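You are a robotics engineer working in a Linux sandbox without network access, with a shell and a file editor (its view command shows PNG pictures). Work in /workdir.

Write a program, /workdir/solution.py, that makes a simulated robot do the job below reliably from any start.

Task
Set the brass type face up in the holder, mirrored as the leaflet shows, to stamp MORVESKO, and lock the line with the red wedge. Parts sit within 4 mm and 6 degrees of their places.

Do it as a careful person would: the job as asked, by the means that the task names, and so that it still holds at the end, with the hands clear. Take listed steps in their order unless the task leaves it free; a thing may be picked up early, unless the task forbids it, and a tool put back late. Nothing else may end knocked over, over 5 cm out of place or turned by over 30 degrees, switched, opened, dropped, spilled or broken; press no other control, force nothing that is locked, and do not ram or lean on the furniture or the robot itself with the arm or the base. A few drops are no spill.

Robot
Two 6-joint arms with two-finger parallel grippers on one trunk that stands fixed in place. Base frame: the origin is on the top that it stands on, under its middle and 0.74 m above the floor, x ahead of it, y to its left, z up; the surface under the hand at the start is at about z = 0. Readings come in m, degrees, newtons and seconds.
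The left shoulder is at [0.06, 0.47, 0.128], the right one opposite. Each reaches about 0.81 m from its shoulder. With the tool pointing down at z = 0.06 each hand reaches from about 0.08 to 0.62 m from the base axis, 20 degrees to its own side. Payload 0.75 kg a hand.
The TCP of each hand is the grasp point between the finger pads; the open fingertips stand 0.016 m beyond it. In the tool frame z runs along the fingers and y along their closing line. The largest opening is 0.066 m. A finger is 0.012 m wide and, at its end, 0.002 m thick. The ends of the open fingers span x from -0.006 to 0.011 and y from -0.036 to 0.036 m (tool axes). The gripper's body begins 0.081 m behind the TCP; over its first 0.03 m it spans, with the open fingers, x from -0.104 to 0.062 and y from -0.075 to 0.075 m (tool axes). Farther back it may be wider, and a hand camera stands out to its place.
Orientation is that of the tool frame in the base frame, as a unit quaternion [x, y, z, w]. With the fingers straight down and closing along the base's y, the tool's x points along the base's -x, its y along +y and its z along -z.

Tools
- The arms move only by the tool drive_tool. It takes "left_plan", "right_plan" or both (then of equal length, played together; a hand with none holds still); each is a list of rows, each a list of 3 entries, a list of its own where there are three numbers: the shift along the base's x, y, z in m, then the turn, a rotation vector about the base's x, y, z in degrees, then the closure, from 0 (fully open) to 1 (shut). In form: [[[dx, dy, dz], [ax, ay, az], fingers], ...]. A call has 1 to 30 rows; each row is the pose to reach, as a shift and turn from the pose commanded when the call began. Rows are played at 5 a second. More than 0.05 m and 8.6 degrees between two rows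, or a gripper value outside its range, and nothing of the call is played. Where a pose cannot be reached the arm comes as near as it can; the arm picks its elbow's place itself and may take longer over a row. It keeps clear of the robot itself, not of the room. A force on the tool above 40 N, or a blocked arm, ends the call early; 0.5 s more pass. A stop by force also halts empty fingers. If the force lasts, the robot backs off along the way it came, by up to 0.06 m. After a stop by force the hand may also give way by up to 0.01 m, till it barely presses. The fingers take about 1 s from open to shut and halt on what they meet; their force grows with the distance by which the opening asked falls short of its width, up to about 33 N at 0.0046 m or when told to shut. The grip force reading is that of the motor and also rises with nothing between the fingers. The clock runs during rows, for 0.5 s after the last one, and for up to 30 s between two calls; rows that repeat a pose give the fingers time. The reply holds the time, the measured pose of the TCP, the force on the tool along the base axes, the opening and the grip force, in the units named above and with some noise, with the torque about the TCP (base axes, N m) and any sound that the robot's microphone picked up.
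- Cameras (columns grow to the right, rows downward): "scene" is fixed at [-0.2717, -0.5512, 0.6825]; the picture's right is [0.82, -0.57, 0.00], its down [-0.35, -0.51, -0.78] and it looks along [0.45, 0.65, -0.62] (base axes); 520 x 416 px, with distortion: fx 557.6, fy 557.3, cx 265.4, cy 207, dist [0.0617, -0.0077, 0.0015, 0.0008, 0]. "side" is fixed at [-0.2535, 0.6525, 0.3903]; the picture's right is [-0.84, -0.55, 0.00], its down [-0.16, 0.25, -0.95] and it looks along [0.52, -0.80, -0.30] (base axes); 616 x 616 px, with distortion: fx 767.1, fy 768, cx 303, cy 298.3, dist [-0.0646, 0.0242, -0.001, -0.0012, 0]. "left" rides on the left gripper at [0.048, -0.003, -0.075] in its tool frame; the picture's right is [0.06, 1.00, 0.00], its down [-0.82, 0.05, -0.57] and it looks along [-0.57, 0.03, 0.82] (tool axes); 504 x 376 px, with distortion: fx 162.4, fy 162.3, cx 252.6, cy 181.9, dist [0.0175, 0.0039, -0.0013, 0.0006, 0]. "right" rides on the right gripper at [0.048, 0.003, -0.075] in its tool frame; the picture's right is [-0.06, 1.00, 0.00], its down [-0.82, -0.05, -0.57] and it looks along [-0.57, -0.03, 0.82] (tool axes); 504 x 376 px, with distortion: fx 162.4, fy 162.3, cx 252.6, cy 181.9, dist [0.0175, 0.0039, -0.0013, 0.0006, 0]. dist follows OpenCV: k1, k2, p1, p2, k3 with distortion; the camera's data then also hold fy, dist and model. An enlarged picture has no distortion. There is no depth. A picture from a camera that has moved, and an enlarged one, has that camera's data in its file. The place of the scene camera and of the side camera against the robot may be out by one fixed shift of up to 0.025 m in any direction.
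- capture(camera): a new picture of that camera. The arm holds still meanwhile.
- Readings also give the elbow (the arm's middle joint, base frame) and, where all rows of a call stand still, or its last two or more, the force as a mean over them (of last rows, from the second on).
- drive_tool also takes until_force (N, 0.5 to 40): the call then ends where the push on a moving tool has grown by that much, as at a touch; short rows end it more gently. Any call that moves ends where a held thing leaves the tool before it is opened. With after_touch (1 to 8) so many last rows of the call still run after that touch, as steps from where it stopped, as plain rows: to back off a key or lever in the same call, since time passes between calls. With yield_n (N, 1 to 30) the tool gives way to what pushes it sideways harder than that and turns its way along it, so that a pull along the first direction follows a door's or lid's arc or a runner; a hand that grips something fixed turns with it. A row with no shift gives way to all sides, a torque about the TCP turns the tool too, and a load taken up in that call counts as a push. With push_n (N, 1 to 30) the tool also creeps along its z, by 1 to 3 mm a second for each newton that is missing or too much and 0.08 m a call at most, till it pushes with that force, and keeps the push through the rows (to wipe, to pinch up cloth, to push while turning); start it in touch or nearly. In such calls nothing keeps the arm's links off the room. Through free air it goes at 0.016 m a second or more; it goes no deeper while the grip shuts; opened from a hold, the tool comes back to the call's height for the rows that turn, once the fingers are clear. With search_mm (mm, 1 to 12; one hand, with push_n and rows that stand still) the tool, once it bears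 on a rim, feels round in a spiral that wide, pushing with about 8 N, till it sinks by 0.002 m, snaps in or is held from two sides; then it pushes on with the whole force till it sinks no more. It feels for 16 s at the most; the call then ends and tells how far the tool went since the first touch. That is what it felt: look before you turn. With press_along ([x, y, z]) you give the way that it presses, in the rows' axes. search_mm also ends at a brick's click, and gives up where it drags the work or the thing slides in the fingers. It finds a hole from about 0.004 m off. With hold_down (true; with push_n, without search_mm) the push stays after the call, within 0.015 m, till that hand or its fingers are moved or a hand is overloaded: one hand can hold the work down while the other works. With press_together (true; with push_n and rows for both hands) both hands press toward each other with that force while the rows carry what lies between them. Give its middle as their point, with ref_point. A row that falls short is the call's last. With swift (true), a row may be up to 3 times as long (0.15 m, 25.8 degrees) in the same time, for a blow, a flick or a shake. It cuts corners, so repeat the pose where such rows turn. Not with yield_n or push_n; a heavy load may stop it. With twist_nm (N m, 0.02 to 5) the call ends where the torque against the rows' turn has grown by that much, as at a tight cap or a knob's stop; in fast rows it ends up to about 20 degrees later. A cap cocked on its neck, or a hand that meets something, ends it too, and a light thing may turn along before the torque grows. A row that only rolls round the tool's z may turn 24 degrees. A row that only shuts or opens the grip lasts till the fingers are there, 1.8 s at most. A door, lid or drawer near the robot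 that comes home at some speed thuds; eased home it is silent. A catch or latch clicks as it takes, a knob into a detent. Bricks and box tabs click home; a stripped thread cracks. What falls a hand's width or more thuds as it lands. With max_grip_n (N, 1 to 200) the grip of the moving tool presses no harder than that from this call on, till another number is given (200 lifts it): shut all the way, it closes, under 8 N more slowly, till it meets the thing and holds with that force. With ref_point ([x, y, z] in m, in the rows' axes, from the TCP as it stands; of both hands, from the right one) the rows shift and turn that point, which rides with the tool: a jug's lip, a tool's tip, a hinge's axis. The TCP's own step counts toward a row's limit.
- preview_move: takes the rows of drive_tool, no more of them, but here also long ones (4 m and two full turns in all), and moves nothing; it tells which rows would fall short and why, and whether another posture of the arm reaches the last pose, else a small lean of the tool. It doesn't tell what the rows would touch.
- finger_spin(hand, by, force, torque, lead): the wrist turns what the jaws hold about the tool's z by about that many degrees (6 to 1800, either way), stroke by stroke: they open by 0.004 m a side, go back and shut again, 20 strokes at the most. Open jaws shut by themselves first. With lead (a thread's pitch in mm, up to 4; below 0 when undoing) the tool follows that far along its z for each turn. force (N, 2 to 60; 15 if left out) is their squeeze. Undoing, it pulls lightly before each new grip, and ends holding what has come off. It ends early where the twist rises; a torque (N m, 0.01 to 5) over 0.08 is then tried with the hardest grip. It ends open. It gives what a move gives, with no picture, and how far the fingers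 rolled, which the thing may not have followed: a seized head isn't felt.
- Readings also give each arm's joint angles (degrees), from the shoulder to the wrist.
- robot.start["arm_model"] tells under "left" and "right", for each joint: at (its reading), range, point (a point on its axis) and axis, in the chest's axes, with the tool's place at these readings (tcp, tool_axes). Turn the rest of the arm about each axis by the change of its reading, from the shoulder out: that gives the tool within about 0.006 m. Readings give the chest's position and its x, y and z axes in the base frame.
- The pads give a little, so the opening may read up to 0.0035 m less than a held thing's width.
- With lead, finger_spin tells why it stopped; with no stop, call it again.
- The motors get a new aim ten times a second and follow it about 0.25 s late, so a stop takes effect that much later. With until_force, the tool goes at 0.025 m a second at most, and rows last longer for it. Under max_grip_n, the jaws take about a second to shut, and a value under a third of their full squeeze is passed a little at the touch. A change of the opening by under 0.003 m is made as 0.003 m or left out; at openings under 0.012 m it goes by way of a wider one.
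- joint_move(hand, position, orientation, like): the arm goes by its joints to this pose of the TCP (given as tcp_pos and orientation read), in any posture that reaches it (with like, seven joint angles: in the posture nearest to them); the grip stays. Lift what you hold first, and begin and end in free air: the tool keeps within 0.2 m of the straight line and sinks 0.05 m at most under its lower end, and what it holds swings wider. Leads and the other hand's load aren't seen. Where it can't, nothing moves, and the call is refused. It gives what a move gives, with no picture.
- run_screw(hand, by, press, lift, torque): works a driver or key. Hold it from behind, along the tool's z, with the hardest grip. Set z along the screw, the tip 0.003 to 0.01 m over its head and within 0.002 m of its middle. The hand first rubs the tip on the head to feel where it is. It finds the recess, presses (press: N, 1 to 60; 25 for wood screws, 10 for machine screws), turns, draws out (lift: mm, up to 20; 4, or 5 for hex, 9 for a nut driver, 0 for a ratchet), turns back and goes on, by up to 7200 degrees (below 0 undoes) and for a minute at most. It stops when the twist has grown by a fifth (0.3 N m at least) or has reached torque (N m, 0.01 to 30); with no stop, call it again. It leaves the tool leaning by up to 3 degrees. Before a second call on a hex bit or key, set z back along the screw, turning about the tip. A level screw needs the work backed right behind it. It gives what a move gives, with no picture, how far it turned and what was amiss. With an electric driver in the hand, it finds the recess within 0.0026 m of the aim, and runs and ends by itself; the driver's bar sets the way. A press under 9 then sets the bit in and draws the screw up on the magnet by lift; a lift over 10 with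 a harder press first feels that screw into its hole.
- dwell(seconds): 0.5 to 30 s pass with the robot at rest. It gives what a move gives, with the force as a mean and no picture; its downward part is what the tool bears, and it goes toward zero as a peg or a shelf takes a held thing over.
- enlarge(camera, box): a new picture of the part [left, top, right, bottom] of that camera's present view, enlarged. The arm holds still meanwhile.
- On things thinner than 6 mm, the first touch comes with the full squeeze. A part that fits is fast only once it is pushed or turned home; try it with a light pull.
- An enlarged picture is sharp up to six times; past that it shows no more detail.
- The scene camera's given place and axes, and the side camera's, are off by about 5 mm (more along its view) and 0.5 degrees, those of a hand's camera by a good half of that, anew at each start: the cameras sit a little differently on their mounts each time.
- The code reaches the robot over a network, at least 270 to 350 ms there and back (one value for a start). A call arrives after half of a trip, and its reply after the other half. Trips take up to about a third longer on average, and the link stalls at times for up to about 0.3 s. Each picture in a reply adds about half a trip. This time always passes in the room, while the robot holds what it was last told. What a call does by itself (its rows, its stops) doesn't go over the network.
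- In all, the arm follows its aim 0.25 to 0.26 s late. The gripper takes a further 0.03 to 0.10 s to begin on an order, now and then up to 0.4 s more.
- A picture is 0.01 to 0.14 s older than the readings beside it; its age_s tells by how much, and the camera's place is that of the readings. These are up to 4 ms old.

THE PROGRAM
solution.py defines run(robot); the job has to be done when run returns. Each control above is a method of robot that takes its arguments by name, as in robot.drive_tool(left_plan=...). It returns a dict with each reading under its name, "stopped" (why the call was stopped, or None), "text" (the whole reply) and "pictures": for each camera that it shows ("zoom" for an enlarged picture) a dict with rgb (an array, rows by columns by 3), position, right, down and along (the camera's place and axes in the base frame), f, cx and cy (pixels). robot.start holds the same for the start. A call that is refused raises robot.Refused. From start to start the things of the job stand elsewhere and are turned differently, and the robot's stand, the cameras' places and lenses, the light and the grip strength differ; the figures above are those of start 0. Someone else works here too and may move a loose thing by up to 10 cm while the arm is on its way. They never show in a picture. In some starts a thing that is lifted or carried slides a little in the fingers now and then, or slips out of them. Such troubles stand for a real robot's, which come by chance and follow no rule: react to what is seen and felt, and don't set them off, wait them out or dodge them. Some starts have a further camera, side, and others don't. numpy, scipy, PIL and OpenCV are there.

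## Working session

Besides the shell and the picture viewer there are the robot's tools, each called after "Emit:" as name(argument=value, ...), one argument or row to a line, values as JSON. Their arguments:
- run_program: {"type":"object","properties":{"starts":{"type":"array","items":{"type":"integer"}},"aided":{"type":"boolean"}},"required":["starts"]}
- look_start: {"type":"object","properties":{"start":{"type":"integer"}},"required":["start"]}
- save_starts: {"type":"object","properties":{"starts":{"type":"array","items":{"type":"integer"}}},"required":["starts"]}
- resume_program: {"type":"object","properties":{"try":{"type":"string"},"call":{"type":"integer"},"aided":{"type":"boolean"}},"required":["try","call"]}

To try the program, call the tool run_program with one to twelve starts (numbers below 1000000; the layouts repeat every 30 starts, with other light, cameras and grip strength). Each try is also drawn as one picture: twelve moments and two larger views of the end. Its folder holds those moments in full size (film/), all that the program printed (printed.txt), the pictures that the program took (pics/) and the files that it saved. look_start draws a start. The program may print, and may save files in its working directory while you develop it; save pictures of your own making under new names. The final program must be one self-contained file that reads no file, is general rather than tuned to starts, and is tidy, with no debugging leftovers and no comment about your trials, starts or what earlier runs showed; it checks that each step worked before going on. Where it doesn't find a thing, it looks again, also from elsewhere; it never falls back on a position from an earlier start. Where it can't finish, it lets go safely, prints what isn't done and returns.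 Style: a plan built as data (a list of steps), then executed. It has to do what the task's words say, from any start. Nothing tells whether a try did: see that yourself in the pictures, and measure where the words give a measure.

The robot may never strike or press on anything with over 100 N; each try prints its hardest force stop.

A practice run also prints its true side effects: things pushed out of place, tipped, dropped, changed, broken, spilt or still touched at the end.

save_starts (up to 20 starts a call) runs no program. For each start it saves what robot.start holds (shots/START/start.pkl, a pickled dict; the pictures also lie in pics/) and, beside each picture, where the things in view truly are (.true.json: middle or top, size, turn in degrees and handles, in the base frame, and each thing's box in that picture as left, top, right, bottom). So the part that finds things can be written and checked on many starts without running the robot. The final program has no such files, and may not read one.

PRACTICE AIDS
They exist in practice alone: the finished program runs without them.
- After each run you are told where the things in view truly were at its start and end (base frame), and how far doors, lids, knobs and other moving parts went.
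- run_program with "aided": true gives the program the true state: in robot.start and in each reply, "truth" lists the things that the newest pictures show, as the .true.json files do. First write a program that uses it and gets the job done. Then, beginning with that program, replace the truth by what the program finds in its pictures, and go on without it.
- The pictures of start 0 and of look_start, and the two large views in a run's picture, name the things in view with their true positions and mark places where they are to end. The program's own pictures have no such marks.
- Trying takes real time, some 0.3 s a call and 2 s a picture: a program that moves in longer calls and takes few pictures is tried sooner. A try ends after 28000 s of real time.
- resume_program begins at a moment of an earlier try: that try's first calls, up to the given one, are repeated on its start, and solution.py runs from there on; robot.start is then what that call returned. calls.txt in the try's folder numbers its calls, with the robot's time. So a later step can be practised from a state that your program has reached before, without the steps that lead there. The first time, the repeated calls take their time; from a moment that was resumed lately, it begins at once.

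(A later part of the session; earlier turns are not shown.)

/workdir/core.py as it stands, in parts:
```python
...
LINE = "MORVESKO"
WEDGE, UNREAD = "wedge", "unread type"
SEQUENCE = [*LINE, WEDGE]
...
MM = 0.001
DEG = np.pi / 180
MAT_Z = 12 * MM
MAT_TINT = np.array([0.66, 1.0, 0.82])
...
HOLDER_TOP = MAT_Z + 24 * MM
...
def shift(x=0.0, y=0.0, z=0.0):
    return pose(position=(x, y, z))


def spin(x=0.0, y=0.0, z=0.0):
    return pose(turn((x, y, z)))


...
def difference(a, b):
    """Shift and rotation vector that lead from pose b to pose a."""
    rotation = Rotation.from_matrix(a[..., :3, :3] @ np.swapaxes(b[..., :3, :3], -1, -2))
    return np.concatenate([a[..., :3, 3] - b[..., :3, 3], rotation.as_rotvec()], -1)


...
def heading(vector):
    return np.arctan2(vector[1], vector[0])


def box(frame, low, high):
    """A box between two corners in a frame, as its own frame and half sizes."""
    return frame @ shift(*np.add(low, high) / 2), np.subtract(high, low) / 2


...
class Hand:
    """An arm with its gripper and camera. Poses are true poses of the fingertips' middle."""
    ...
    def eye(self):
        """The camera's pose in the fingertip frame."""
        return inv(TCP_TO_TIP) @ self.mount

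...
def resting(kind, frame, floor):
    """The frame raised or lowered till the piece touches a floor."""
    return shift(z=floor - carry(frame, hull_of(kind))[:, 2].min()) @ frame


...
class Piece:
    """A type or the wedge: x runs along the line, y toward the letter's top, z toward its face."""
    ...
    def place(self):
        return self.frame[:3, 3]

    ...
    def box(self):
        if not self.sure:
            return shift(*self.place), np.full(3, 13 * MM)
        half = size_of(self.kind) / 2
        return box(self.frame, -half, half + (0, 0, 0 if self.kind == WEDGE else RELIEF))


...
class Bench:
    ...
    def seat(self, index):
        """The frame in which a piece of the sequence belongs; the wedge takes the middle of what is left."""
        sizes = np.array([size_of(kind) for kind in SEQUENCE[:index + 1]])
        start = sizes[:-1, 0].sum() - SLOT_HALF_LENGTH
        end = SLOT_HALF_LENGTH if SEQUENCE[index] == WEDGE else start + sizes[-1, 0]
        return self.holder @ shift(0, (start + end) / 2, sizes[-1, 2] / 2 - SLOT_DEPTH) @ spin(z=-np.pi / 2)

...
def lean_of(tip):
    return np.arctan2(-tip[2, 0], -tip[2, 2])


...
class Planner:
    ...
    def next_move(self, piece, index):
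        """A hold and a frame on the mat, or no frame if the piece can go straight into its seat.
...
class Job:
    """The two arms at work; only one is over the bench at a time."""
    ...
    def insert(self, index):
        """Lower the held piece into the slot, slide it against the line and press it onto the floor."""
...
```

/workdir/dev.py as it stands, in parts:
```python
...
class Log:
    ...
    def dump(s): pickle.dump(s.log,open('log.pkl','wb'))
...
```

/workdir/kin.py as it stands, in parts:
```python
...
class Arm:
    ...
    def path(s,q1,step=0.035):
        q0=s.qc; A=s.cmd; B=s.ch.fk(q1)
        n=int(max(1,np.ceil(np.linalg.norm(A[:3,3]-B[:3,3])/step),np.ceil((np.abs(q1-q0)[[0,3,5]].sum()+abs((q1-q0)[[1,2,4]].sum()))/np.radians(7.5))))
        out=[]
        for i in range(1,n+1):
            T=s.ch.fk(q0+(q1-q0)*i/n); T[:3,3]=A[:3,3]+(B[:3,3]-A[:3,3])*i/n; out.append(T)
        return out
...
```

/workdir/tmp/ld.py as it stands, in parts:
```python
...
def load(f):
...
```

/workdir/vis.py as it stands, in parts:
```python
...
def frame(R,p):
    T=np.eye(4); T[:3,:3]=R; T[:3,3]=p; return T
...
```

```bash
cd /workdir/tmp; cat > pl.py <<'E'
import sys; sys.path.insert(0,'/workdir')
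from core import *
import pickle,json,glob,time
np.set_printoptions(precision=3,suppress=True,linewidth=200)
class R: pass
def scene(n,off=0):
    r=R(); r.start=pickle.load(open(f'/workdir/shots/{n}/start.pkl','rb')); job=Job(r)
    for h in job.hands: h.chain.high[0]=76.28*DEG; h.errors[0]=-off*DEG
    best=max((json.load(open(f)) for f in glob.glob(f'/workdir/shots/{n}/pics/*.true.json')),key=lambda j:len(j if isinstance(j,list) else j['things']))
    T=best if isinstance(best,list) else best['things']; tr={t['name']:t for t in T}; b=tr['foil type board']['centre']; B=job.bench
    B.mat=np.array([[b[0]-0.12,b[1]-0.34],[b[0]+0.12,b[1]+0.34]]); B.holder=shift(b[0]-0.0548,b[1],HOLDER_TOP)
    l=tr['foil type leaflet']; foot=shift(*l['centre'][:2])@spin(z=(l['yaw']+90)*DEG)@shift(-0.094)@spin(y=26*DEG); B.leaflet=box(foot,(0,-0.22,-0.03),(0.1,0.22,0.31))
    types=[t for t in T if t['name']=='brass type']; sp=[t for t in T if t['name']=='spare type']
    if len(types)<8: return None
    for k,t in list(zip(LINE,types))+list(zip('TNA',sp))+[(WEDGE,tr['locking wedge'])]:
        F=shift(*t['centre'][:2])@spin(z=t['yaw']*DEG)
        if t['tilt']>45: F=F@spin(x=np.pi/2)
        B.loose.append(Piece(k,resting(k,F,MAT_Z if t['foot_top_z'][0]>0.006 else 0)))
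    return job
if __name__=='__main__':
  for n in map(int,sys.argv[2:]):
    job=scene(n,float(sys.argv[1]))
    if job is None: print(n,'incomplete'); continue
    B=job.bench; t0=time.time(); out=[]
    for i,k in enumerate(SEQUENCE):
        p=min([p for p in B.loose if p.kind==k],key=lambda p:p.place[1]); s=k[0]+(':' if p.upright else '~')
        for _ in range(6):
            try: hold,goal=job.planner.next_move(p,i)
            except Trouble as e: s+='FAIL'; break
            s+=hold.hand.name[0].upper()+str(round(lean_of(p.frame@hold.grip)/DEG))
            if goal is None: break
            s+='>'+str(round(lean_of(goal@hold.grip)/DEG))+('' if goal[2,2]>0.999 else 't%d'%round(np.arccos(goal[2,2])/DEG))+','
            if goal[2,2]>0.9: goal=resting(k,shift(*goal[:3,3])@spin(z=heading(goal[:3,0])),MAT_Z)
            p.frame=goal
        else: s+='LOOP'
        B.loose.remove(p); p.frame=B.seat(i); B.line.append(p); out.append(s)
    print(n,B.holder[:2,3],' '.join(out),round(time.time()-t0),flush=True)
E
(OMP_NUM_THREADS=1 timeout 560 python pl.py 0 $(seq 0 14) > o1.txt 2>&1 &  OMP_NUM_THREADS=1 timeout 560 python pl.py 0 $(seq 15 29) > o2.txt 2>&1; wait); cat o1.txt o2.txt
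```

```text
0 [0.171 0.022] M:L12>12,R0 O:R0 R:R-8 V:R-8 E:R16 S:R0>0,L0 K:L0 O:L-8 w:R0>0,L0 2
1 [ 0.171 -0.028] M~L40>-42t8,R0 O:R0 R:R0 V:R0 E:L0>0,R0 S:R-8 K:L-8 O:L-8 w:R0>0,L0 2
2 [ 0.221 -0.028] M:L0>0,R0 O:R0 R:L0 V~R12>12t90,L-40>50,R0 E:L0 S:R0 K:R0 O:L0 w:R0 2
3 [0.271 0.022] M:L0 O:R0 R:L-16 V:R0 E:L0 S:R0 K:L0 O:L0 w:R0>0,L0 2
4 [ 0.221 -0.028] M:L-8 O:R0 R:L0 V:R0 E:R0 S:R0 K:L0 O:L0 w:R0 1
5 [ 0.271 -0.078] M:L0>0,R0 O:R0 R:R0 V:R0 E:R16 S:R0 K:L-8 O:L0 w:R0 2
6 [ 0.221 -0.028] M:L-8 O:R0 R:R0 V:R0 E:R8 S:R0 K:L0 O:L0 w:R0 1
7 [ 0.271 -0.028] M~L50>-40,R0 O:R0 R:R0 V:R0 E:L0 S:R0 K:L0 O:L0 w~R40>-42t8,L0 2
8 [0.271 0.022] M:L0 O:R0 R:L0 V:R0 E:L0 S:R0 K:L0 O~L0>0t90,L-40>50,L0 w:R0>0,L0 2
9 [ 0.271 -0.078] M:L0>0,R0 O:R0 R:R0 V:R0 E:R0 S:R0 K:L8 O:R0 w:R0 2
10 [ 0.271 -0.078] M~L0>0t90,R-40>50,R0 O:R0 R:R0 V:R0 E:R16 S:R0 K:R0 O:L0 w:R0 2
11 [ 0.221 -0.028] M:L-8 O:R0 R:R0 V:R0 E:L0 S:R0 K:L0 O:L0 w:R0 1
12 [ 0.221 -0.028] M:L0>0,R0 O:R0 R:R0 V:R0 E:R0 S:R0 K:L0 O:L0 w:R0 2
13 [ 0.221 -0.028] M:L-8 O:R0 R:R0 V:R0 E:L0 S:R0 K:L0 O:L0 w:R0 1
14 [ 0.171 -0.028] M:L-12>-12,R0 O:R0 R:R0 V:R0 E:L-16 S:R-8 K:L-8 O:L-8 w:R-12>-12,L0 2
15 [ 0.271 -0.028] M:L-16 O:R0 R:R-8 V:R0 E:L0 S:R0 K:L0 O:L0 w:R0 1
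16 [0.171 0.022] M:L12>12,R0 O:R-24>-24,R0 R:R8 V:R0>0,L-8 E:L8 S:R0>0,L0 K:L0 O:L0 w:R0>0,L0 3
17 [0.271 0.022] M:L0 O:R0 R:L8 V:R0 E:L0 S~R0>0t90,L-33>49t8,L0 K:L0 O~L50>-40,L0 w:L-8 2
18 [0.271 0.022] M:L0 O:R0 R:R0 V~R50>-40,L0 E:L0 S:R0 K:L0 O~L0>0t90,R-40>50,L0 w:R0>0,L0 2
19 [ 0.221 -0.028] M:L-8 O:L-8 R:R0 V:R0 E:L0 S~R50>-40,R0 K:L8 O:L0 w:R0 1
20 [ 0.221 -0.028] M:L-8 O:R0 R:R0 V:R0 E:L0 S:R0 K:L0 O:L0 w:R0 1
21 [ 0.221 -0.028] M:L-8 O:R0 R:R0 V:R0 E:L0 S:R0 K:R0 O:L0 w:R0 1
22 [ 0.271 -0.078] M:R16 O:R0 R:R0 V:R0 E:L16 S:R0 K:R0 O:L0 w:R0 1
23 [ 0.271 -0.078] M:L0>0,R0 O:R0 R:R0 V:R0 E:L16 S:R0 K:R0 O:L0 w:R0 2
24 [0.221 0.022] M:L0 O:R0 R:R0 V:R0 E:L0 S~R50>-40,L0 K:L0>0,L0 O:L0 w~R12>12t90,L-40>50,L0 3
25 [0.221 0.022] M:L0 O:R0 R:R0 V:R0 E:L0 S:R0 K:L0 O:L0 w:R8 1
26 [0.271 0.022] M:L0 O:R0 R:L8 V~R40>-42t8,L0 E:L0 S:R0 K:L0 O:L0 w:R0>0,L0 2
27 [ 0.221 -0.028] M:L-8 O:R0 R:R0 V:R0 E:R0 S:R0 K:L0 O:L0 w:R0 1
28 [ 0.271 -0.028] M:L16 O:R8 R:R0 V:R0 E:L0 S:R0 K:L0 O:L0 w:R0 1
29 [ 0.271 -0.078] M:L0>0,R0 O:R0 R:R0 V~R40>-42t8,R0 E:L-8 S:R0 K:L0 O:L0 w:R0 2
```

```bash
cd /workdir; cat > devtail.py <<'E'


# ======== development tracing
import pickle as _pk, time as _time, traceback as _tb
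np.set_printoptions(precision=1, suppress=True, linewidth=220)
class _Rb:
    def __init__(s, r): s.r=r; s.start=r.start; s.Refused=r.Refused; s.n=0; s.t=0; s.notes=[]; s.last=r.start
    def __getattr__(s, name):
        f=getattr(s.r,name)
        def g(**kw):
            s.n+=1; out=f(**kw); s.t=out.get('t',s.t); s.last=out
            s.notes.append(('call',s.n,name,kw,{k:v for k,v in out.items() if k!='pictures'}))
            if out.get('stopped') or 'out of reach' in out.get('text','') or 'hear' in out.get('text','') or 'sound' in out.get('text',''):
                _say('!!',name,out.get('stopped'),[l for l in out['text'].split('\n') if 'reach' in l or 'sound' in l or 'hear' in l])
            return out
        return g
_rb=None; _stack=[]
def _say(*a): print('%4d %5.0f'%(_rb.n,_rb.t),'  '*len(_stack),*a,flush=True)
def _fmt(a):
    if isinstance(a,Piece): return '%s%s%s y%d%s'%(a.kind[:6],'' if a.sure else '?',a.place/MM,heading(a.frame[:3,0])/DEG,'' if a.upright else ' z%s'%(a.frame[:3,2]*10))
    if isinstance(a,Hold): return a.hand.name+' g%s'%(a.grip[:3,3]/MM)
    if isinstance(a,Hand): return a.name
    if isinstance(a,View): return 'view'
    if isinstance(a,np.ndarray) and a.shape==(4,4): return '%s y%d l%d'%(a[:3,3]/MM,heading(a[:3,0])/DEG,np.arccos(min(1,abs(a[2,2])))/DEG)
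    if isinstance(a,np.ndarray): return str(a/MM)
    if isinstance(a,(tuple,list)): return ' '.join(map(_fmt,a))
    return str(a)
def _wrap(cls,name,before=True,after=False):
    f=getattr(cls,name)
    def g(self,*a,**k):
        if before: _say(name,_fmt(a))
        _stack.append(name)
        try: out=f(self,*a,**k)
        except Trouble as e:
            if not getattr(e,'told',0): e.told=1; _say('TROUBLE',e)
            raise
        finally: _stack.pop()
        if after: _say(name,'->',_fmt(out))
        return out
    setattr(cls,name,g)
for _n in ('pick','put_down','insert','recover','find_label'): _wrap(Job,_n)
for _n in ('travel','examine','find','set_piece','inspect','survey','sight_fingertips','press_wedge'): _wrap(Job,_n,False)
_wrap(Job,'relocate',False,True); _wrap(Bench,'replace'); _wrap(Planner,'next_move',False)
PLAN=[(t,getattr(Job,f.__name__),*a) for t,f,*a in PLAN]
def _wrapf(name,show):
    f=globals()[name]
    def g(*a,**k):
        out=f(*a,**k); s=show(out,*a)
        if s: _say(name,s)
        return out
    globals()[name]=g
_d=lambda a,b:'None' if a is None else str((difference(a,b)/[MM,MM,MM,DEG,DEG,DEG])[[0,1,5]])
_wrapf('refind',lambda o,v,p,*a:_stack[-1]!='relocate' and p.kind+' '+_d(o,p.frame))
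_wrapf('fit_holder',lambda o,v,f,*a:_d(o,f))
_wrapf('bears_label',lambda o,*a:o is not None and str(o))
_wrapf('sight_fingers',lambda o,h:'%s %s %s'%(h.name,o,h.eye[:3,3]/MM))
def _hook(name,after):
    f=getattr(Hand,name)
    def g(self,*a,**k):
        out=f(self,*a,**k); after(self,out,a,k); return out
    setattr(Hand,name,g)
def _note(h,v,a,k):
    b=_job.bench
    _rb.notes.append(('view',_rb.n,h.name,v.frame,v.measured,h.eye,MAT_TINT/np.median(h.tints,0) if h.tints else np.ones(3),h.opening,list(_stack),
        [(p.kind,p.frame.copy(),p.sure) for p in b.loose+b.line],b.holder,_job.held and (_job.held[0].kind,_job.held[1].grip)))
    if v.dist.any():
        m=difference(v.tip,h._before)
        if not v.measured or norm(m[:3])>2*MM: _say('look',h.name,v.measured,m[:3]/MM)
_look=Hand.look
def _l(self): self._before=self.tip; return _look(self)
Hand.look=_l
_hook('look',_note); _hook('zoom',_note)
_hook('move',lambda h,o,a,k:_stack and _stack[-1] in('insert','put_down','press_wedge') and k.get('pace',1)<7*MM and _say('moved',difference(h.tip,a[-1])[:3]/MM,np.array(h.reading[h.name+'_force'])))
_hook('settle',lambda h,o,a,k:norm(o[:3])>1.5*MM and _say('settle',o[:3]/MM))
_hook('set_opening',lambda h,o,a,k:a[0]==0 and _say('shut',round(h.opening/MM,2),h.reading[h.name+'_gripper_force']))
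_init=Job.__init__
def _i(self,robot):
    global _job; _init(self,robot); _job=self
Job.__init__=_i
_run=run
def run(robot):
    global _rb; _rb=_Rb(robot); t0=_time.time()
    try: _run(_rb)
    finally:
        b=_job.bench; _pk.dump(dict(notes=_rb.notes,mat=b.mat,leaflet=b.leaflet,origin=_job.hands[0].ruling.origin),open('notes.pkl','wb'))
        print('origin',_job.hands[0].ruling.origin*1000,'calls',_rb.n,'real',round(_time.time()-t0),'cpu',round(_time.process_time()))
E
cat > build.sh <<'E'
#!/bin/sh
cd /workdir; cat src/*.py > core.py
if [ "$1" = final ]; then cp core.py solution.py; else cat core.py devtail.py > solution.py; fi
python -c "import solution"
E
./build.sh
```

```text
(no output)
```

Emit:
run_program(
  starts=[4,1],
  aided=true,
)

```text
start 4: the program ran to its end; ended at 1112 s after 697 calls; force stops 0; side effects: none; picture: runs/012_start4/film.png
truly, at the start (base frame, m): brass type middle [0.211, 0.257, 0.024], turned -175.0 degrees; brass type middle [0.356, 0.232, 0.024], turned 177.0 degrees; brass type middle [0.366, 0.113, 0.024], turned 130.0 degrees; brass type middle [0.246, -0.227, 0.024], turned -109.0 degrees; brass type middle [0.377, -0.054, 0.024], turned 131.0 degrees; brass type middle [0.353, -0.331, 0.024], turned 158.0 degrees; brass type middle [0.383, 0.021, 0.024], turned -79.0 degrees; brass type middle [0.279, -0.149, 0.024], turned -112.0 degrees; locking wedge middle [0.248, -0.287, 0.022], turned -151.0 degrees; spare type middle [0.218, -0.168, 0.024], turned -90.0 degrees; foil type holder middle [0.274, -0.028, 0.024], turned -90.0 degrees; spare type middle [0.288, 0.216, 0.024], turned -90.0 degrees; foil type board middle [0.276, -0.028, 0.01], turned -90.0 degrees; foil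 type leaflet middle [0.538, -0.13, 0.133], turned -88.0 degrees; spare type middle [0.218, 0.164, 0.024], turned -90.0 degrees
truly, at the end (base frame, m): brass type middle [0.221, -0.094, 0.036], turned -90.0 degrees; brass type middle [0.221, 0.016, 0.036], turned -90.0 degrees; brass type middle [0.221, -0.06, 0.036], turned -90.0 degrees; brass type middle [0.221, -0.044, 0.036], turned -90.0 degrees; brass type middle [0.221, -0.029, 0.036], turned -90.0 degrees; brass type middle [0.221, -0.016, 0.036], turned -90.0 degrees; brass type middle [0.221, -0.001, 0.036], turned -90.0 degrees; brass type middle [0.221, -0.076, 0.036], turned -90.0 degrees; locking wedge middle [0.221, 0.034, 0.034], turned 90.0 degrees; spare type middle [0.288, 0.216, 0.024], turned -90.0 degrees; spare type middle [0.218, 0.164, 0.024], turned -90.0 degrees; spare type middle [0.218, -0.168, 0.024], turned -90.0 degrees; waxed thread cone middle [0.616, -0.608, 0.064], turned 40.0 degrees; foil type leaflet middle [0.538, -0.13, 0.133], turned -88.0 degrees
ne
 528   829    pick wedge[305.1  33.6  22. ] y50 z[7.4 6.7 0. ] left g[-0.2  0.   0. ]
 533   838      relocate -> [ 0.1  0.3 -0. ]
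 536   843      shut 17.0 20.0
 537   845    put_down [305.   35.   22.3] y-75 l0
 544   864      moved [0.7 0.3 1.7] [-0.6  0.5  3.4]
 562   893        replace wedge?[303.   35.9  22.2] y0 wedge[304.   35.1  22.2] y-75
 562   893    pick wedge[304.   35.1  22.2] y-75 left g[0.  0.  3.5]
 568   906      relocate -> [ 0.9 -0.4 -0. ]
 575   917      shut 17.3 20.0
 576   918    insert 8
 581   923      fit_holder [0.2 0.2 0.1]
 581   923      refind wedge [ 0.1  1.  -0.4]
 587   932      moved [ 1.   0.2 -1.3] [ 0.1 -0.6  2.5]
 588   933      moved [ 0.2 -0.1 -0.3] [-1.9  9.2 -1.1]
 589   935      moved [ 0.3 -1.   2.8] [ 0.2 -1.8 13.8]
 593   939      refind wedge [  1.5   2.6 -10.7]
 593   939      TROUBLE the wedge doesn't sit right
 593   939  recover 
 605   966        replace wedge?[220.5  38.7  34.1] y0 wedge[223.5  41.6  33.2] y-83 z[-1.8  1.   9.8]
 605   966    pick wedge[223.5  41.6  33.2] y-83 z[-1.8  1.   9.8] left g[0.6 0.  5. ]
 611   984      relocate -> [0.5 0.2 0. ]
 614   990      shut 18.0 19.8
 615   991    put_down [305.   35.   22.2] y-90 l0
 621  1000      moved [-1.5 -1.1  2.9] [ 1.  -2.5  8. ]
 638  1025        replace wedge?[302.2  36.3  22.2] y0 wedge[302.4  35.1  22.2] y-90
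 638  1025    pick wedge[302.4  35.1  22.2] y-90 left g[0.  0.  3.5]
 644  1039      relocate -> [ 0.3 -1.  -0. ]
 652  1051      shut 17.3 20.1
 653  1053    insert 8
 658  1057      fit_holder [-0.  -0.1  0. ]
 658  1057      refind wedge [ 0.1  1.2 -0.5]
 664  1066      settle [-1.1  2.7 -1. ]
 665  1068      moved [-0.  -0.7  2.1] [ 1.2 -0.6  3.2]
 666  1069      moved [ 0.2 -0.3  1.3] [ 2.8 -9.5 -2.5]
 667  1071      moved [ 0.5 -0.7  2.6] [ 0.8 -0.9  7.5]
 671  1075      refind wedge [ 0.2  0.9 -0.7]
Done: put in the wedge
 675  1082    shut 0.0 15.2
 679  1088    moved [ 0.9 -0.3 12.8] [-1.6  2.9 20.4]
Done: push the wedge home
 685  1096    refind M [ 0.5 -0.7 -0.1]
 685  1096    refind O [ 0.1 -0.7 -5.1]
 685  1096    refind R [ 0.1 -0.6 -0. ]
 688  1098    refind V [-0.1 -1.4 -0. ]
 688  1098    refind E [-0.  -1.4  0. ]
 688  1098    refind S [-0.  -1.3 -0.1]
 691  1101    refind K [ 0.3 -1.  -0. ]
 691  1101    refind O [ 0.5 -0.1 -4.2]
 691  1101    refind wedge [ 0.2 -5.3 -0.7]
 694  1104    refind wedge [0.  1.4 1. ]
Done: inspect the line
Done: take the hands clear
origin [298.3 318.5] calls 697 real 1512 cpu 36

start 1: the program ran to its end; ended at 1651 s after 1029 calls; force stops 0; side effects: none; picture: runs/012_start1/film.png
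truly, at the start (base frame, m): brass type middle [0.082, 0.105, 0.009], turned 103.0 degrees; brass type middle [0.242, 0.275, 0.024], turned -74.0 degrees; brass type middle [0.266, -0.235, 0.024], turned -26.0 degrees; brass type middle [0.131, -0.324, 0.024], turned -106.0 degrees; brass type middle [0.303, 0.099, 0.024], turned 133.0 degrees; brass type middle [0.234, -0.34, 0.024], turned -19.0 degrees; brass type middle [0.324, 0.037, 0.024], turned 35.0 degrees; brass type middle [0.271, -0.145, 0.024], turned -73.0 degrees; locking wedge middle [0.144, -0.216, 0.022], turned -39.0 degrees; foil type leaflet middle [0.473, -0.055, 0.133], turned -88.0 degrees; spare type middle [0.238, 0.216, 0.024], turned -90.0 degrees; spare type middle [0.168, -0.168, 0.024], turned -90.0 degrees; spare type middle [0.168, 0.164, 0.024], turned -90.0 degrees; foil type board middle [0.226, -0.028, 0.01], turned -90.0 degrees; foil type holder middle [0.224, -0.028, 0.024], turned -90.0 degrees
truly, at the end (base frame, m): brass type middle [0.172, -0.093, 0.036], turned -90.0 degrees; brass type middle [0.172, 0.016, 0.036], turned -90.0 degrees; brass type middle [0.172, -0.059, 0.036], turned -90.0 degrees; brass type middle [0.172, -0.043, 0.036], turned -90.0 degrees; brass type middle [0.172, -0.029, 0.036], turned -90.0 degrees; brass type middle [0.172, -0.015, 0.036], turned -90.0 degrees; brass type middle [0.172, 0.0, 0.036], turned -90.0 degrees; brass type middle [0.172, -0.075, 0.036], turned -90.0 degrees; locking wedge middle [0.171, 0.035, 0.034], turned -92.0 degrees; spare type middle [0.238, 0.216, 0.024], turned -90.0 degrees; spare type middle [0.168, -0.168, 0.024], turned -90.0 degrees; spare type middle [0.168, 0.164, 0.024], turned -90.0 degrees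; waxed thread cone middle [0.566, -0.608, 0.064], turned 40.0 degrees
6 left g[0.  0.  3.5]
 908  1441      relocate -> [ 0.2 -0.5  0. ]
 912  1448      shut 17.0 30.1
 913  1449    insert 7
 918  1455      fit_holder [ 0.4 -0.   0.1]
 918  1455      refind O [ 0.2  0.5 -8.1]
 921  1460      moved [-0.1 -2.1  0.6] [-0.6 -1.1  3.3]
 922  1462      moved [-0.1  0.9 -1.8] [-3.6 11.9  1.3]
 923  1463      moved [-0.1 -0.5  3. ] [-0.7 -1.2  8.7]
 927  1466      refind O [ 0.4 -1.2 -2.7]
Done: set the O
 927  1466    pick wedge[ 139.8 -218.    22.2] y-39 right g[ 0.  0. -3.]
 936  1482      relocate -> [ 0.4 -0.1 -0. ]
 943  1493      shut 17.0 29.4
 944  1495    put_down [247.   25.   22.2] y135 l0
 949  1506      look right True [ 1.1 -2.9 -0.2]
 951  1510      moved [ 0.5 -0.2  1.9] [2.1 4.8 9.6]
 953  1514    pick wedge[247.5  24.8  22.2] y135 left g[0.  0.  3.5]
 963  1531      relocate -> [ 2.  -3.5 -0. ]
 966  1537      shut 17.0 30.2
 967  1538    insert 8
 973  1548      fit_holder [-0.4 -0.  -0.1]
 973  1548      refind wedge [-0.2 -0.6  0.7]
 979  1558      moved [ 1.1 -0.3  1.9] [0.  1.  0.9]
 980  1559      moved [ 0.7 -0.2  1.5] [0.3 0.1 2.9]
 981  1561      moved [ 0.9 -0.9  2.6] [ 0.2 -0.9  6.6]
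 985  1564      refind wedge None
 985  1564      TROUBLE the wedge doesn't sit right
 985  1564  recover 
 999  1584        replace wedge?[169.5  33.8  34.3] y0 wedge[165.8  34.4  34.2] y-177
 999  1584    pick wedge[165.8  34.4  34.2] y-177 left g[ 0. -0.  5.]
1005  1600      relocate -> [ 2.8  4.5 -0. ]
1008  1606      shut 17.2 30.2
1009  1608      TROUBLE the fingers didn't close squarely on the wedge
1009  1608  recover 
1026  1640        replace wedge?[165.3  28.8  34.2] y0 wedge[164.5  32.   30.3] y-23 z[-2.9  2.2 -9.3]
1026  1640      TROUBLE no way to take hold of the wedge
1026  1640  recover 
1026  1640      TROUBLE no way to take hold of the wedge
1026  1640  recover 
1026  1640      TROUBLE no way to take hold of the wedge
1026  1640  recover 
1026  1640      TROUBLE no way to take hold of the wedge
1026  1640  recover 
1026  1640      TROUBLE no way to take hold of the wedge
1026  1640  recover 
1026  1640      TROUBLE no way to take hold of the wedge
1026  1640  recover 
1026  1640      TROUBLE no way to take hold of the wedge
1026  1640  recover 
1026  1640      TROUBLE no way to take hold of the wedge
1026  1640  recover 
Stopped because no way to take hold of the wedge. Not done: put in the wedge; push the wedge home; inspect the line; take the hands clear
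origin [291.5 309.6] calls 1029 real 2109 cpu 48
```

```bash
cd /workdir; head -230 runs/012_start4/printed.txt | cut -c1-150
```

```text
Done: move the arms aside
  20    14    look left False [ 0.1 -1.1 -0.1]
  22    16    look left True [-0.5 -0.7  2.7]
  24    19    look left True [-1.7 -1.7 -1.4]
  26    21    look left True [-0.7 -1.9 -0. ]
  28    26    look left True [-4.4 -0.1 -0.2]
  37    50    look right True [-8.   9.4 -0.1]
  41    55    look right True [-0.7 -1.2  1.5]
  50    77    fit_holder [-0.1  1.  -0.1]
  50    77    fit_holder [-0.   0.1 -0. ]
  50    77    fit_holder [-0.  0. -0.]
  50    77    fit_holder [-0.  0. -0.]
Done: survey the bench
  54    83    sight_fingers right True [ 47.7   2.9 -92.1]
  61    95    sight_fingers left True [ 41.8  -1.8 -93.5]
Done: sight the fingertips
  66   100    replace unread?[292.  224.6  22. ] y0 A[290.9 223.1  22.5] y-89
  70   105    replace unread?[221.5 169.8  22. ] y0 N[221.2 170.4  22.5] y90
  74   110    replace unread?[213.9 266.1  22. ] y0 M[213.9 264.1  22.5] y-175
  78   115    replace unread?[359.9 238.8  22. ] y0 O[359.2 238.8  22.5] y174
  82   119    replace unread?[369.7 119.8  22. ] y0 R[369.  119.9  22.5] y129
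  85   123    replace unread?[385.6  26.1  22. ] y0 K[385.8  27.3  22.5] y-78
  88   126    replace unread?[379.6 -48.7  22. ] y0 E[379.3 -47.1  22.5] y130
  92   132    replace unread?[ 282.3 -144.4   22. ] y0 O[ 281.4 -142.3   22.5] y66
  97   138    replace unread?[ 220.1 -163.3   22. ] y0 T[ 220.6 -161.2   22.5] y-89
 106   153    replace unread?[ 248.9 -219.    22. ] y0 V[ 248.5 -219.6   22.5] y-108
 116   170    replace wedge?[ 249.3 -278.5   22. ] y0 wedge[ 250.7 -280.3   22.2] y28
 120   175    replace unread?[ 355.7 -325.2   22. ] y0 S[ 355.8 -325.1   22.5] y157
 122   179    look right True [ 2.4 -1.5 -1.1]
 126   186    look right True [-1.8 -2.1 -0.5]
 131   192    replace wedge?[ 459.9 -246.8   22. ] y0 None
Done: read the types
 131   192    pick M[213.9 264.1  22.5] y-175 left g[0.  0.  4.2]
 139   209      relocate -> [-0.1 -0.   0. ]
 142   215      shut 17.3 19.8
 143   216    insert 0
 149   225      fit_holder [-0.6 -0.7  0.1]
 149   225      refind M [-0.1  0.2  0.1]
 151   230      moved [ 0.4 -0.   0.3] [ 0.  -1.8  2.8]
 152   231      moved [0.7 1.6 0.3] [-5.1 17.  -0.9]
 153   233      moved [0.6 0.5 2.7] [ 2.  -3.2 11. ]
 157   237      refind M [ 0.1 -0.   0.1]
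Done: set the M
 157   237    find_label O[ 281.4 -142.3   22.5] y66
 163   245      relocate -> [-0.1 -0.1  0. ]
 163   245      bears_label True
 163   245    pick O[ 281.4 -142.3   22.5] y-113 right g[0.  0.  3.5]
 172   262      relocate -> [-0.1  0.5  0. ]
 178   271      settle [-0.9 -0.5 -1.5]
 181   275      shut 17.3 19.8
 182   276    insert 1
 187   281      fit_holder [-0.1  0.   0. ]
 187   281      refind O [ 0.1  1.7 -3.5]
 189   286      moved [ 1.2 -0.4  0.2] [1.4 1.1 1.8]
 190   287      moved [ 1.2  3.3 -1.7] [ 4.4 12.2 -3. ]
 191   288      moved [1.1 2.2 3.3] [1.3 3.4 6.3]
 195   292      refind O [-0.4  0.   1.8]
Done: set the O
 204   307        look right True [-0.2 -2.3 -0.2]
 205   307        replace unread?[251.2 -95.3  22. ] y0 None
 205   307    pick R[369.  119.9  22.5] y129 left g[0.  0.  3.5]
 212   323      relocate -> [-0. -0.  0.]
 215   329      shut 17.0 19.7
 216   331    insert 2
 222   341      fit_holder [ 0.1 -0.  -0. ]
 222   341      refind R [-0.1  0.1 -0.3]
 228   350      settle [-0.2  0.1 -1.9]
 229   352      moved [ 0.4 -1.1  1.1] [ 0.4 -2.2  2. ]
 230   353      moved [ 0.5  1.8 -2.5] [-3.9 15.3  0.1]
 231   355      moved [0.7 0.7 2.4] [-0.6  3.6  9. ]
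 235   359      refind R [-0.3  0.1 -0.1]
Done: set the R
 235   359    pick V[ 248.5 -219.6   22.5] y-108 right g[0.  0.  3.5]
 246   381      relocate -> [ 0.  -0.9  0. ]
 252   391      shut 17.3 19.9
 253   392    insert 3
 258   397      fit_holder [0.3 0.7 0. ]
 258   397      refind V [-0.2  1.5  0.1]
 260   402      moved [-0.6 -0.1 -2.4] [1.6 3.  6.9]
 261   403      moved [-0.8  2.8 -2.6] [2.1 8.8 1.2]
 262   405      moved [-0.6  1.9  2.5] [0.9 5.7 5.7]
 266   408      refind V [ 0.3  0.1 -0.1]
Done: set the V
 266   408    pick E[379.3 -47.1  22.5] y130 right g[0.  0.  3.5]
 272   424      look right True [-1.1 -1.7  0.2]
 273   424      relocate -> [-0.4 -0.3 -0. ]
 283   439      shut 17.0 20.3
 284   441    insert 4
 290   455      fit_holder [ 0. -0.  0.]
 290   455      refind E [-0.1 -0.2  0.1]
 295   463      moved [-0.4  0.2  1.1] [-0.3  0.8  3.6]
 296   465      moved [-0.8  1.8  0.4] [ 2.8 11.1 -2.7]
 297   466      moved [-0.6  1.   2.9] [-2.6 -5.5  6.8]
 301   470      refind E [ 0.2 -1.1 -0. ]
Done: set the E
 301   470    find_label S[ 355.8 -325.1   22.5] y157
 306   477      relocate -> [-0.1  0.2  0. ]
 306   477      bears_label True
 306   477    pick S[ 355.7 -324.9   22.5] y157 right g[0.  0.  3.5]
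 312   496      look right True [-1.4 -1.9 -1.3]
 313   496      relocate -> [-0.3  0.7  0. ]
 318   505      shut 17.0 20.2
 319   507    insert 5
 326   522      fit_holder [-0.1  0.  -0. ]
 326   522      refind S [-0.2  0.6  0.3]
 328   527      moved [-0.2 -0.1  0.1] [-0.1  1.9  2. ]
 329   528      moved [-0.8  1.9 -1.7] [ 2.8 11.5  1.6]
 330   530      moved [-0.7  1.1  3.4] [-0.6  0.5  9.3]
 334   533      refind S [-0.  -0.8  0.2]
Done: set the S
 348   555        replace wedge?[ 201.6 -236.2   22. ] y0 wedge[ 200.3 -236.7   22.2] y22
 348   555    pick K[385.8  27.3  22.5] y-78 left g[0.  0.  3.5]
 357   571      relocate -> [-0.6  0.6  0. ]
 360   577      shut 17.0 20.0
 361   578    insert 6
 365   582      fit_holder [-0.4 -0.7  0. ]
 365   582      refind K [-0.1 -0.6 -0.1]
 371   592      moved [ 0.7 -0.7 -0.9] [ 1.1 -1.3  2.9]
 372   593      moved [ 0.5  2.  -1. ] [-3.1 11.3 -1.4]
 373   595      moved [1.1 0.6 3. ] [ 0.9 -1.1 12. ]
 377   599      refind K [-0.1  0.1  0. ]
Done: set the K
 377   599    find_label O[359.2 238.8  22.5] y174
 383   608      relocate -> [-1.2  0.5  0. ]
 383   608      bears_label False
 387   614      relocate -> [ 0.9 -0.   0. ]
 387   614      bears_label False
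 391   619      relocate -> [-1.3 -0.2  0. ]
 391   619      bears_label False
 391   619    pick O[357.6 239.1  22.5] y174 left g[0.  0.  3.5]
 396   628      relocate -> [ 1.1 -0.3  0. ]
 399   633      shut 17.3 20.4
 400   635    insert 7
 406   643      fit_holder [ 0.1 -0.8  0. ]
 406   643      refind O [-0.1  0.6 -4.2]
 410   650      moved [0.2 0.5 1.7] [ 0.5 -1.7  1.8]
 411   652      moved [ 0.8  2.6 -1. ] [-3.1 10.5 -0.4]
 412   653      moved [0.8 1.5 2.5] [-0.3  1.   7.5]
 416   658      refind O [ 0.4  0.7 -3.9]
Done: set the O
 416   658    pick wedge[ 250.7 -280.3   22.2] y28 right g[0.  0.  3.5]
 424   672        TROUBLE the wedge is not where it was
 424   672  recover 
 434   684        replace wedge?[ 250.7 -280.3   22.2] y28 None
 434   684    pick wedge[ 200.3 -236.7   22.2] y22 right g[0.  0.  3.5]
 439   690      relocate -> [-0.   0.5 -0. ]
 442   696      shut 17.0 19.8
 443   698    insert 8
 449   707      fit_holder [0.4 0.9 0. ]
 449   707      refind wedge [-0.1 -0.9 -0.2]
 456   718      moved [-0.5  0.3  1.3] [-0.8  0.9  2.2]
 457   719      moved [-1.2 -0.3  0.2] [-0.3  1.7  0.8]
 458   720      moved [-0.8  0.1  2.7] [-2.2 -7.7  3.7]
 462   724      refind wedge [0.4 2.1 0.6]
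 462   724      TROUBLE the wedge doesn't sit right
 462   724  recover 
 482   756        replace wedge?[226.9  40.7  34.1] y0 wedge[223.4  39.8  34.7] y-142 z[-0.   9.8 -2.1]
 482   756    pick wedge[223.4  39.8  34.7] y-142 z[-0.   9.8 -2.1] left g[-8.3  0.  -1.9]
 488   768      relocate -> [ 1.1  9.8 -0. ]
 488   768      TROUBLE the wedge has moved
 488   768  recover 
 488   768    pick wedge[224.5  49.6  34.7] y-141 z[-0.1  9.8 -2.1] left g[-8.3  0.  -1.9]
 492   772      relocate -> [ 0.1  0.2 -0. ]
 497   780      shut 17.5 20.1
 498   782    put_down [305.   35.   24.1] y-135 l15
 504   796      moved [ 1.6 -0.8  7.9] [ 0.2  3.5 11.5]
 505   798      moved [ 1.7 -1.4  9.3] [-2.4  5.9 12.7]
 521   822        replace wedge?[304.9  33.2  24.1] y0 wedge[305.1  33.6  22. ] y50 z[7.4 6.7 0. ]
 528   829        replace unread?[250.9  58.6  22. ] y0 None
 528   829    pick wedge[305.1  33.6  22. ] y50 z[7.4 6.7 0. ] left g[-0.2  0.   0. ]
 533   838      relocate -> [ 0.1  0.3 -0. ]
 536   843      shut 17.0 20.0
 537   845    put_down [305.   35.   22.3] y-75 l0
 544   864      moved [0.7 0.3 1.7] [-0.6  0.5  3.4]
 562   893        replace wedge?[303.   35.9  22.2] y0 wedge[304.   35.1  22.2] y-75
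 562   893    pick wedge[304.   35.1  22.2] y-75 left g[0.  0.  3.5]
 568   906      relocate -> [ 0.9 -0.4 -0. ]
 575   917      shut 17.3 20.0
 576   918    insert 8
 581   923      fit_holder [0.2 0.2 0.1]
 581   923      refind wedge [ 0.1  1.  -0.4]
 587   932      moved [ 1.   0.2 -1.3] [ 0.1 -0.6  2.5]
 588   933      moved [ 0.2 -0.1 -0.3] [-1.9  9.2 -1.1]
 589   935      moved [ 0.3 -1.   2.8] [ 0.2 -1.8 13.8]
 593   939      refind wedge [  1.5   2.6 -10.7]
 593   939      TROUBLE the wedge doesn't sit right
 593   939  recover 
 605   966        replace wedge?[220.5  38.7  34.1] y0 wedge[223.5  41.6  33.2] y-83 z[-1.8  1.   9.8]
 605   966    pick wedge[223.5  41.6  33.2] y-83 z[-1.8  1.   9.8] left g[0.6 0.  5. ]
 611   984      relocate -> [0.5 0.2 0. ]
 614   990      shut 18.0 19.8
 615   991    put_down [305.   35.   22.2] y-90 l0
 621  1000      moved [-1.5 -1.1  2.9] [ 1.  -2.5  8. ]
 638  1025        replace wedge?[302.2  36.3  22.2] y0 wedge[302.4  35.1  22.2] y-90
 638  1025    pick wedge[302.4  35.1  22.2] y-90 left g[0.  0.  3.5]
 644  1039      relocate -> [ 0.3 -1.  -0. ]
 652  1051      shut 17.3 20.1
 653  1053    insert 8
 658  1057      fit_holder [-0.  -0.1  0. ]
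 658  1057      refind wedge [ 0.1  1.2 -0.5]
 664  1066      settle [-1.1  2.7 -1. ]
 665  1068      moved [-0.  -0.7  2.1] [ 1.2 -0.6  3.2]
 666  1069      moved [ 0.2 -0.3  1.3] [ 2.8 -9.5 -2.5]
 667  1071      moved [ 0.5 -0.7  2.6] [ 0.8 -0.9  7.5]
 671  1075      refind wedge [ 0.2  0.9 -0.7]
Done: put in the wedge
 675  1082    shut 0.0 15.2
 679  1088    moved [ 0.9 -0.3 12.8] [-1.6  2.9 20.4]
Done: push the wedge home
 685  1096    refind M [ 0.5 -0.7 -0.1]
 685  1096    refind O [ 0.1 -0.7 -5.1]
 685  1096    refind R [ 0.1 -0.6 -0. ]
 688  1098    refind V [-0.1 -1.4 -0. ]
 688  1098    refind E [-0.  -1.4  0. ]
 688  1098    refind S [-0.  -1.3 -0.1]
 691  1101    refind K [ 0.3 -1.  -0. ]
 691  1101    refind O [ 0.5 -0.1 -4.2]
 691  1101    refind wedge [ 0.2 -5.3 -0.7]
 694  1104    refind wedge [0.  1.4 1. ]
Done: inspect the line
Done: take the hands clear
origin [298.3 318.5] calls 697 real 1512 cpu 36
```

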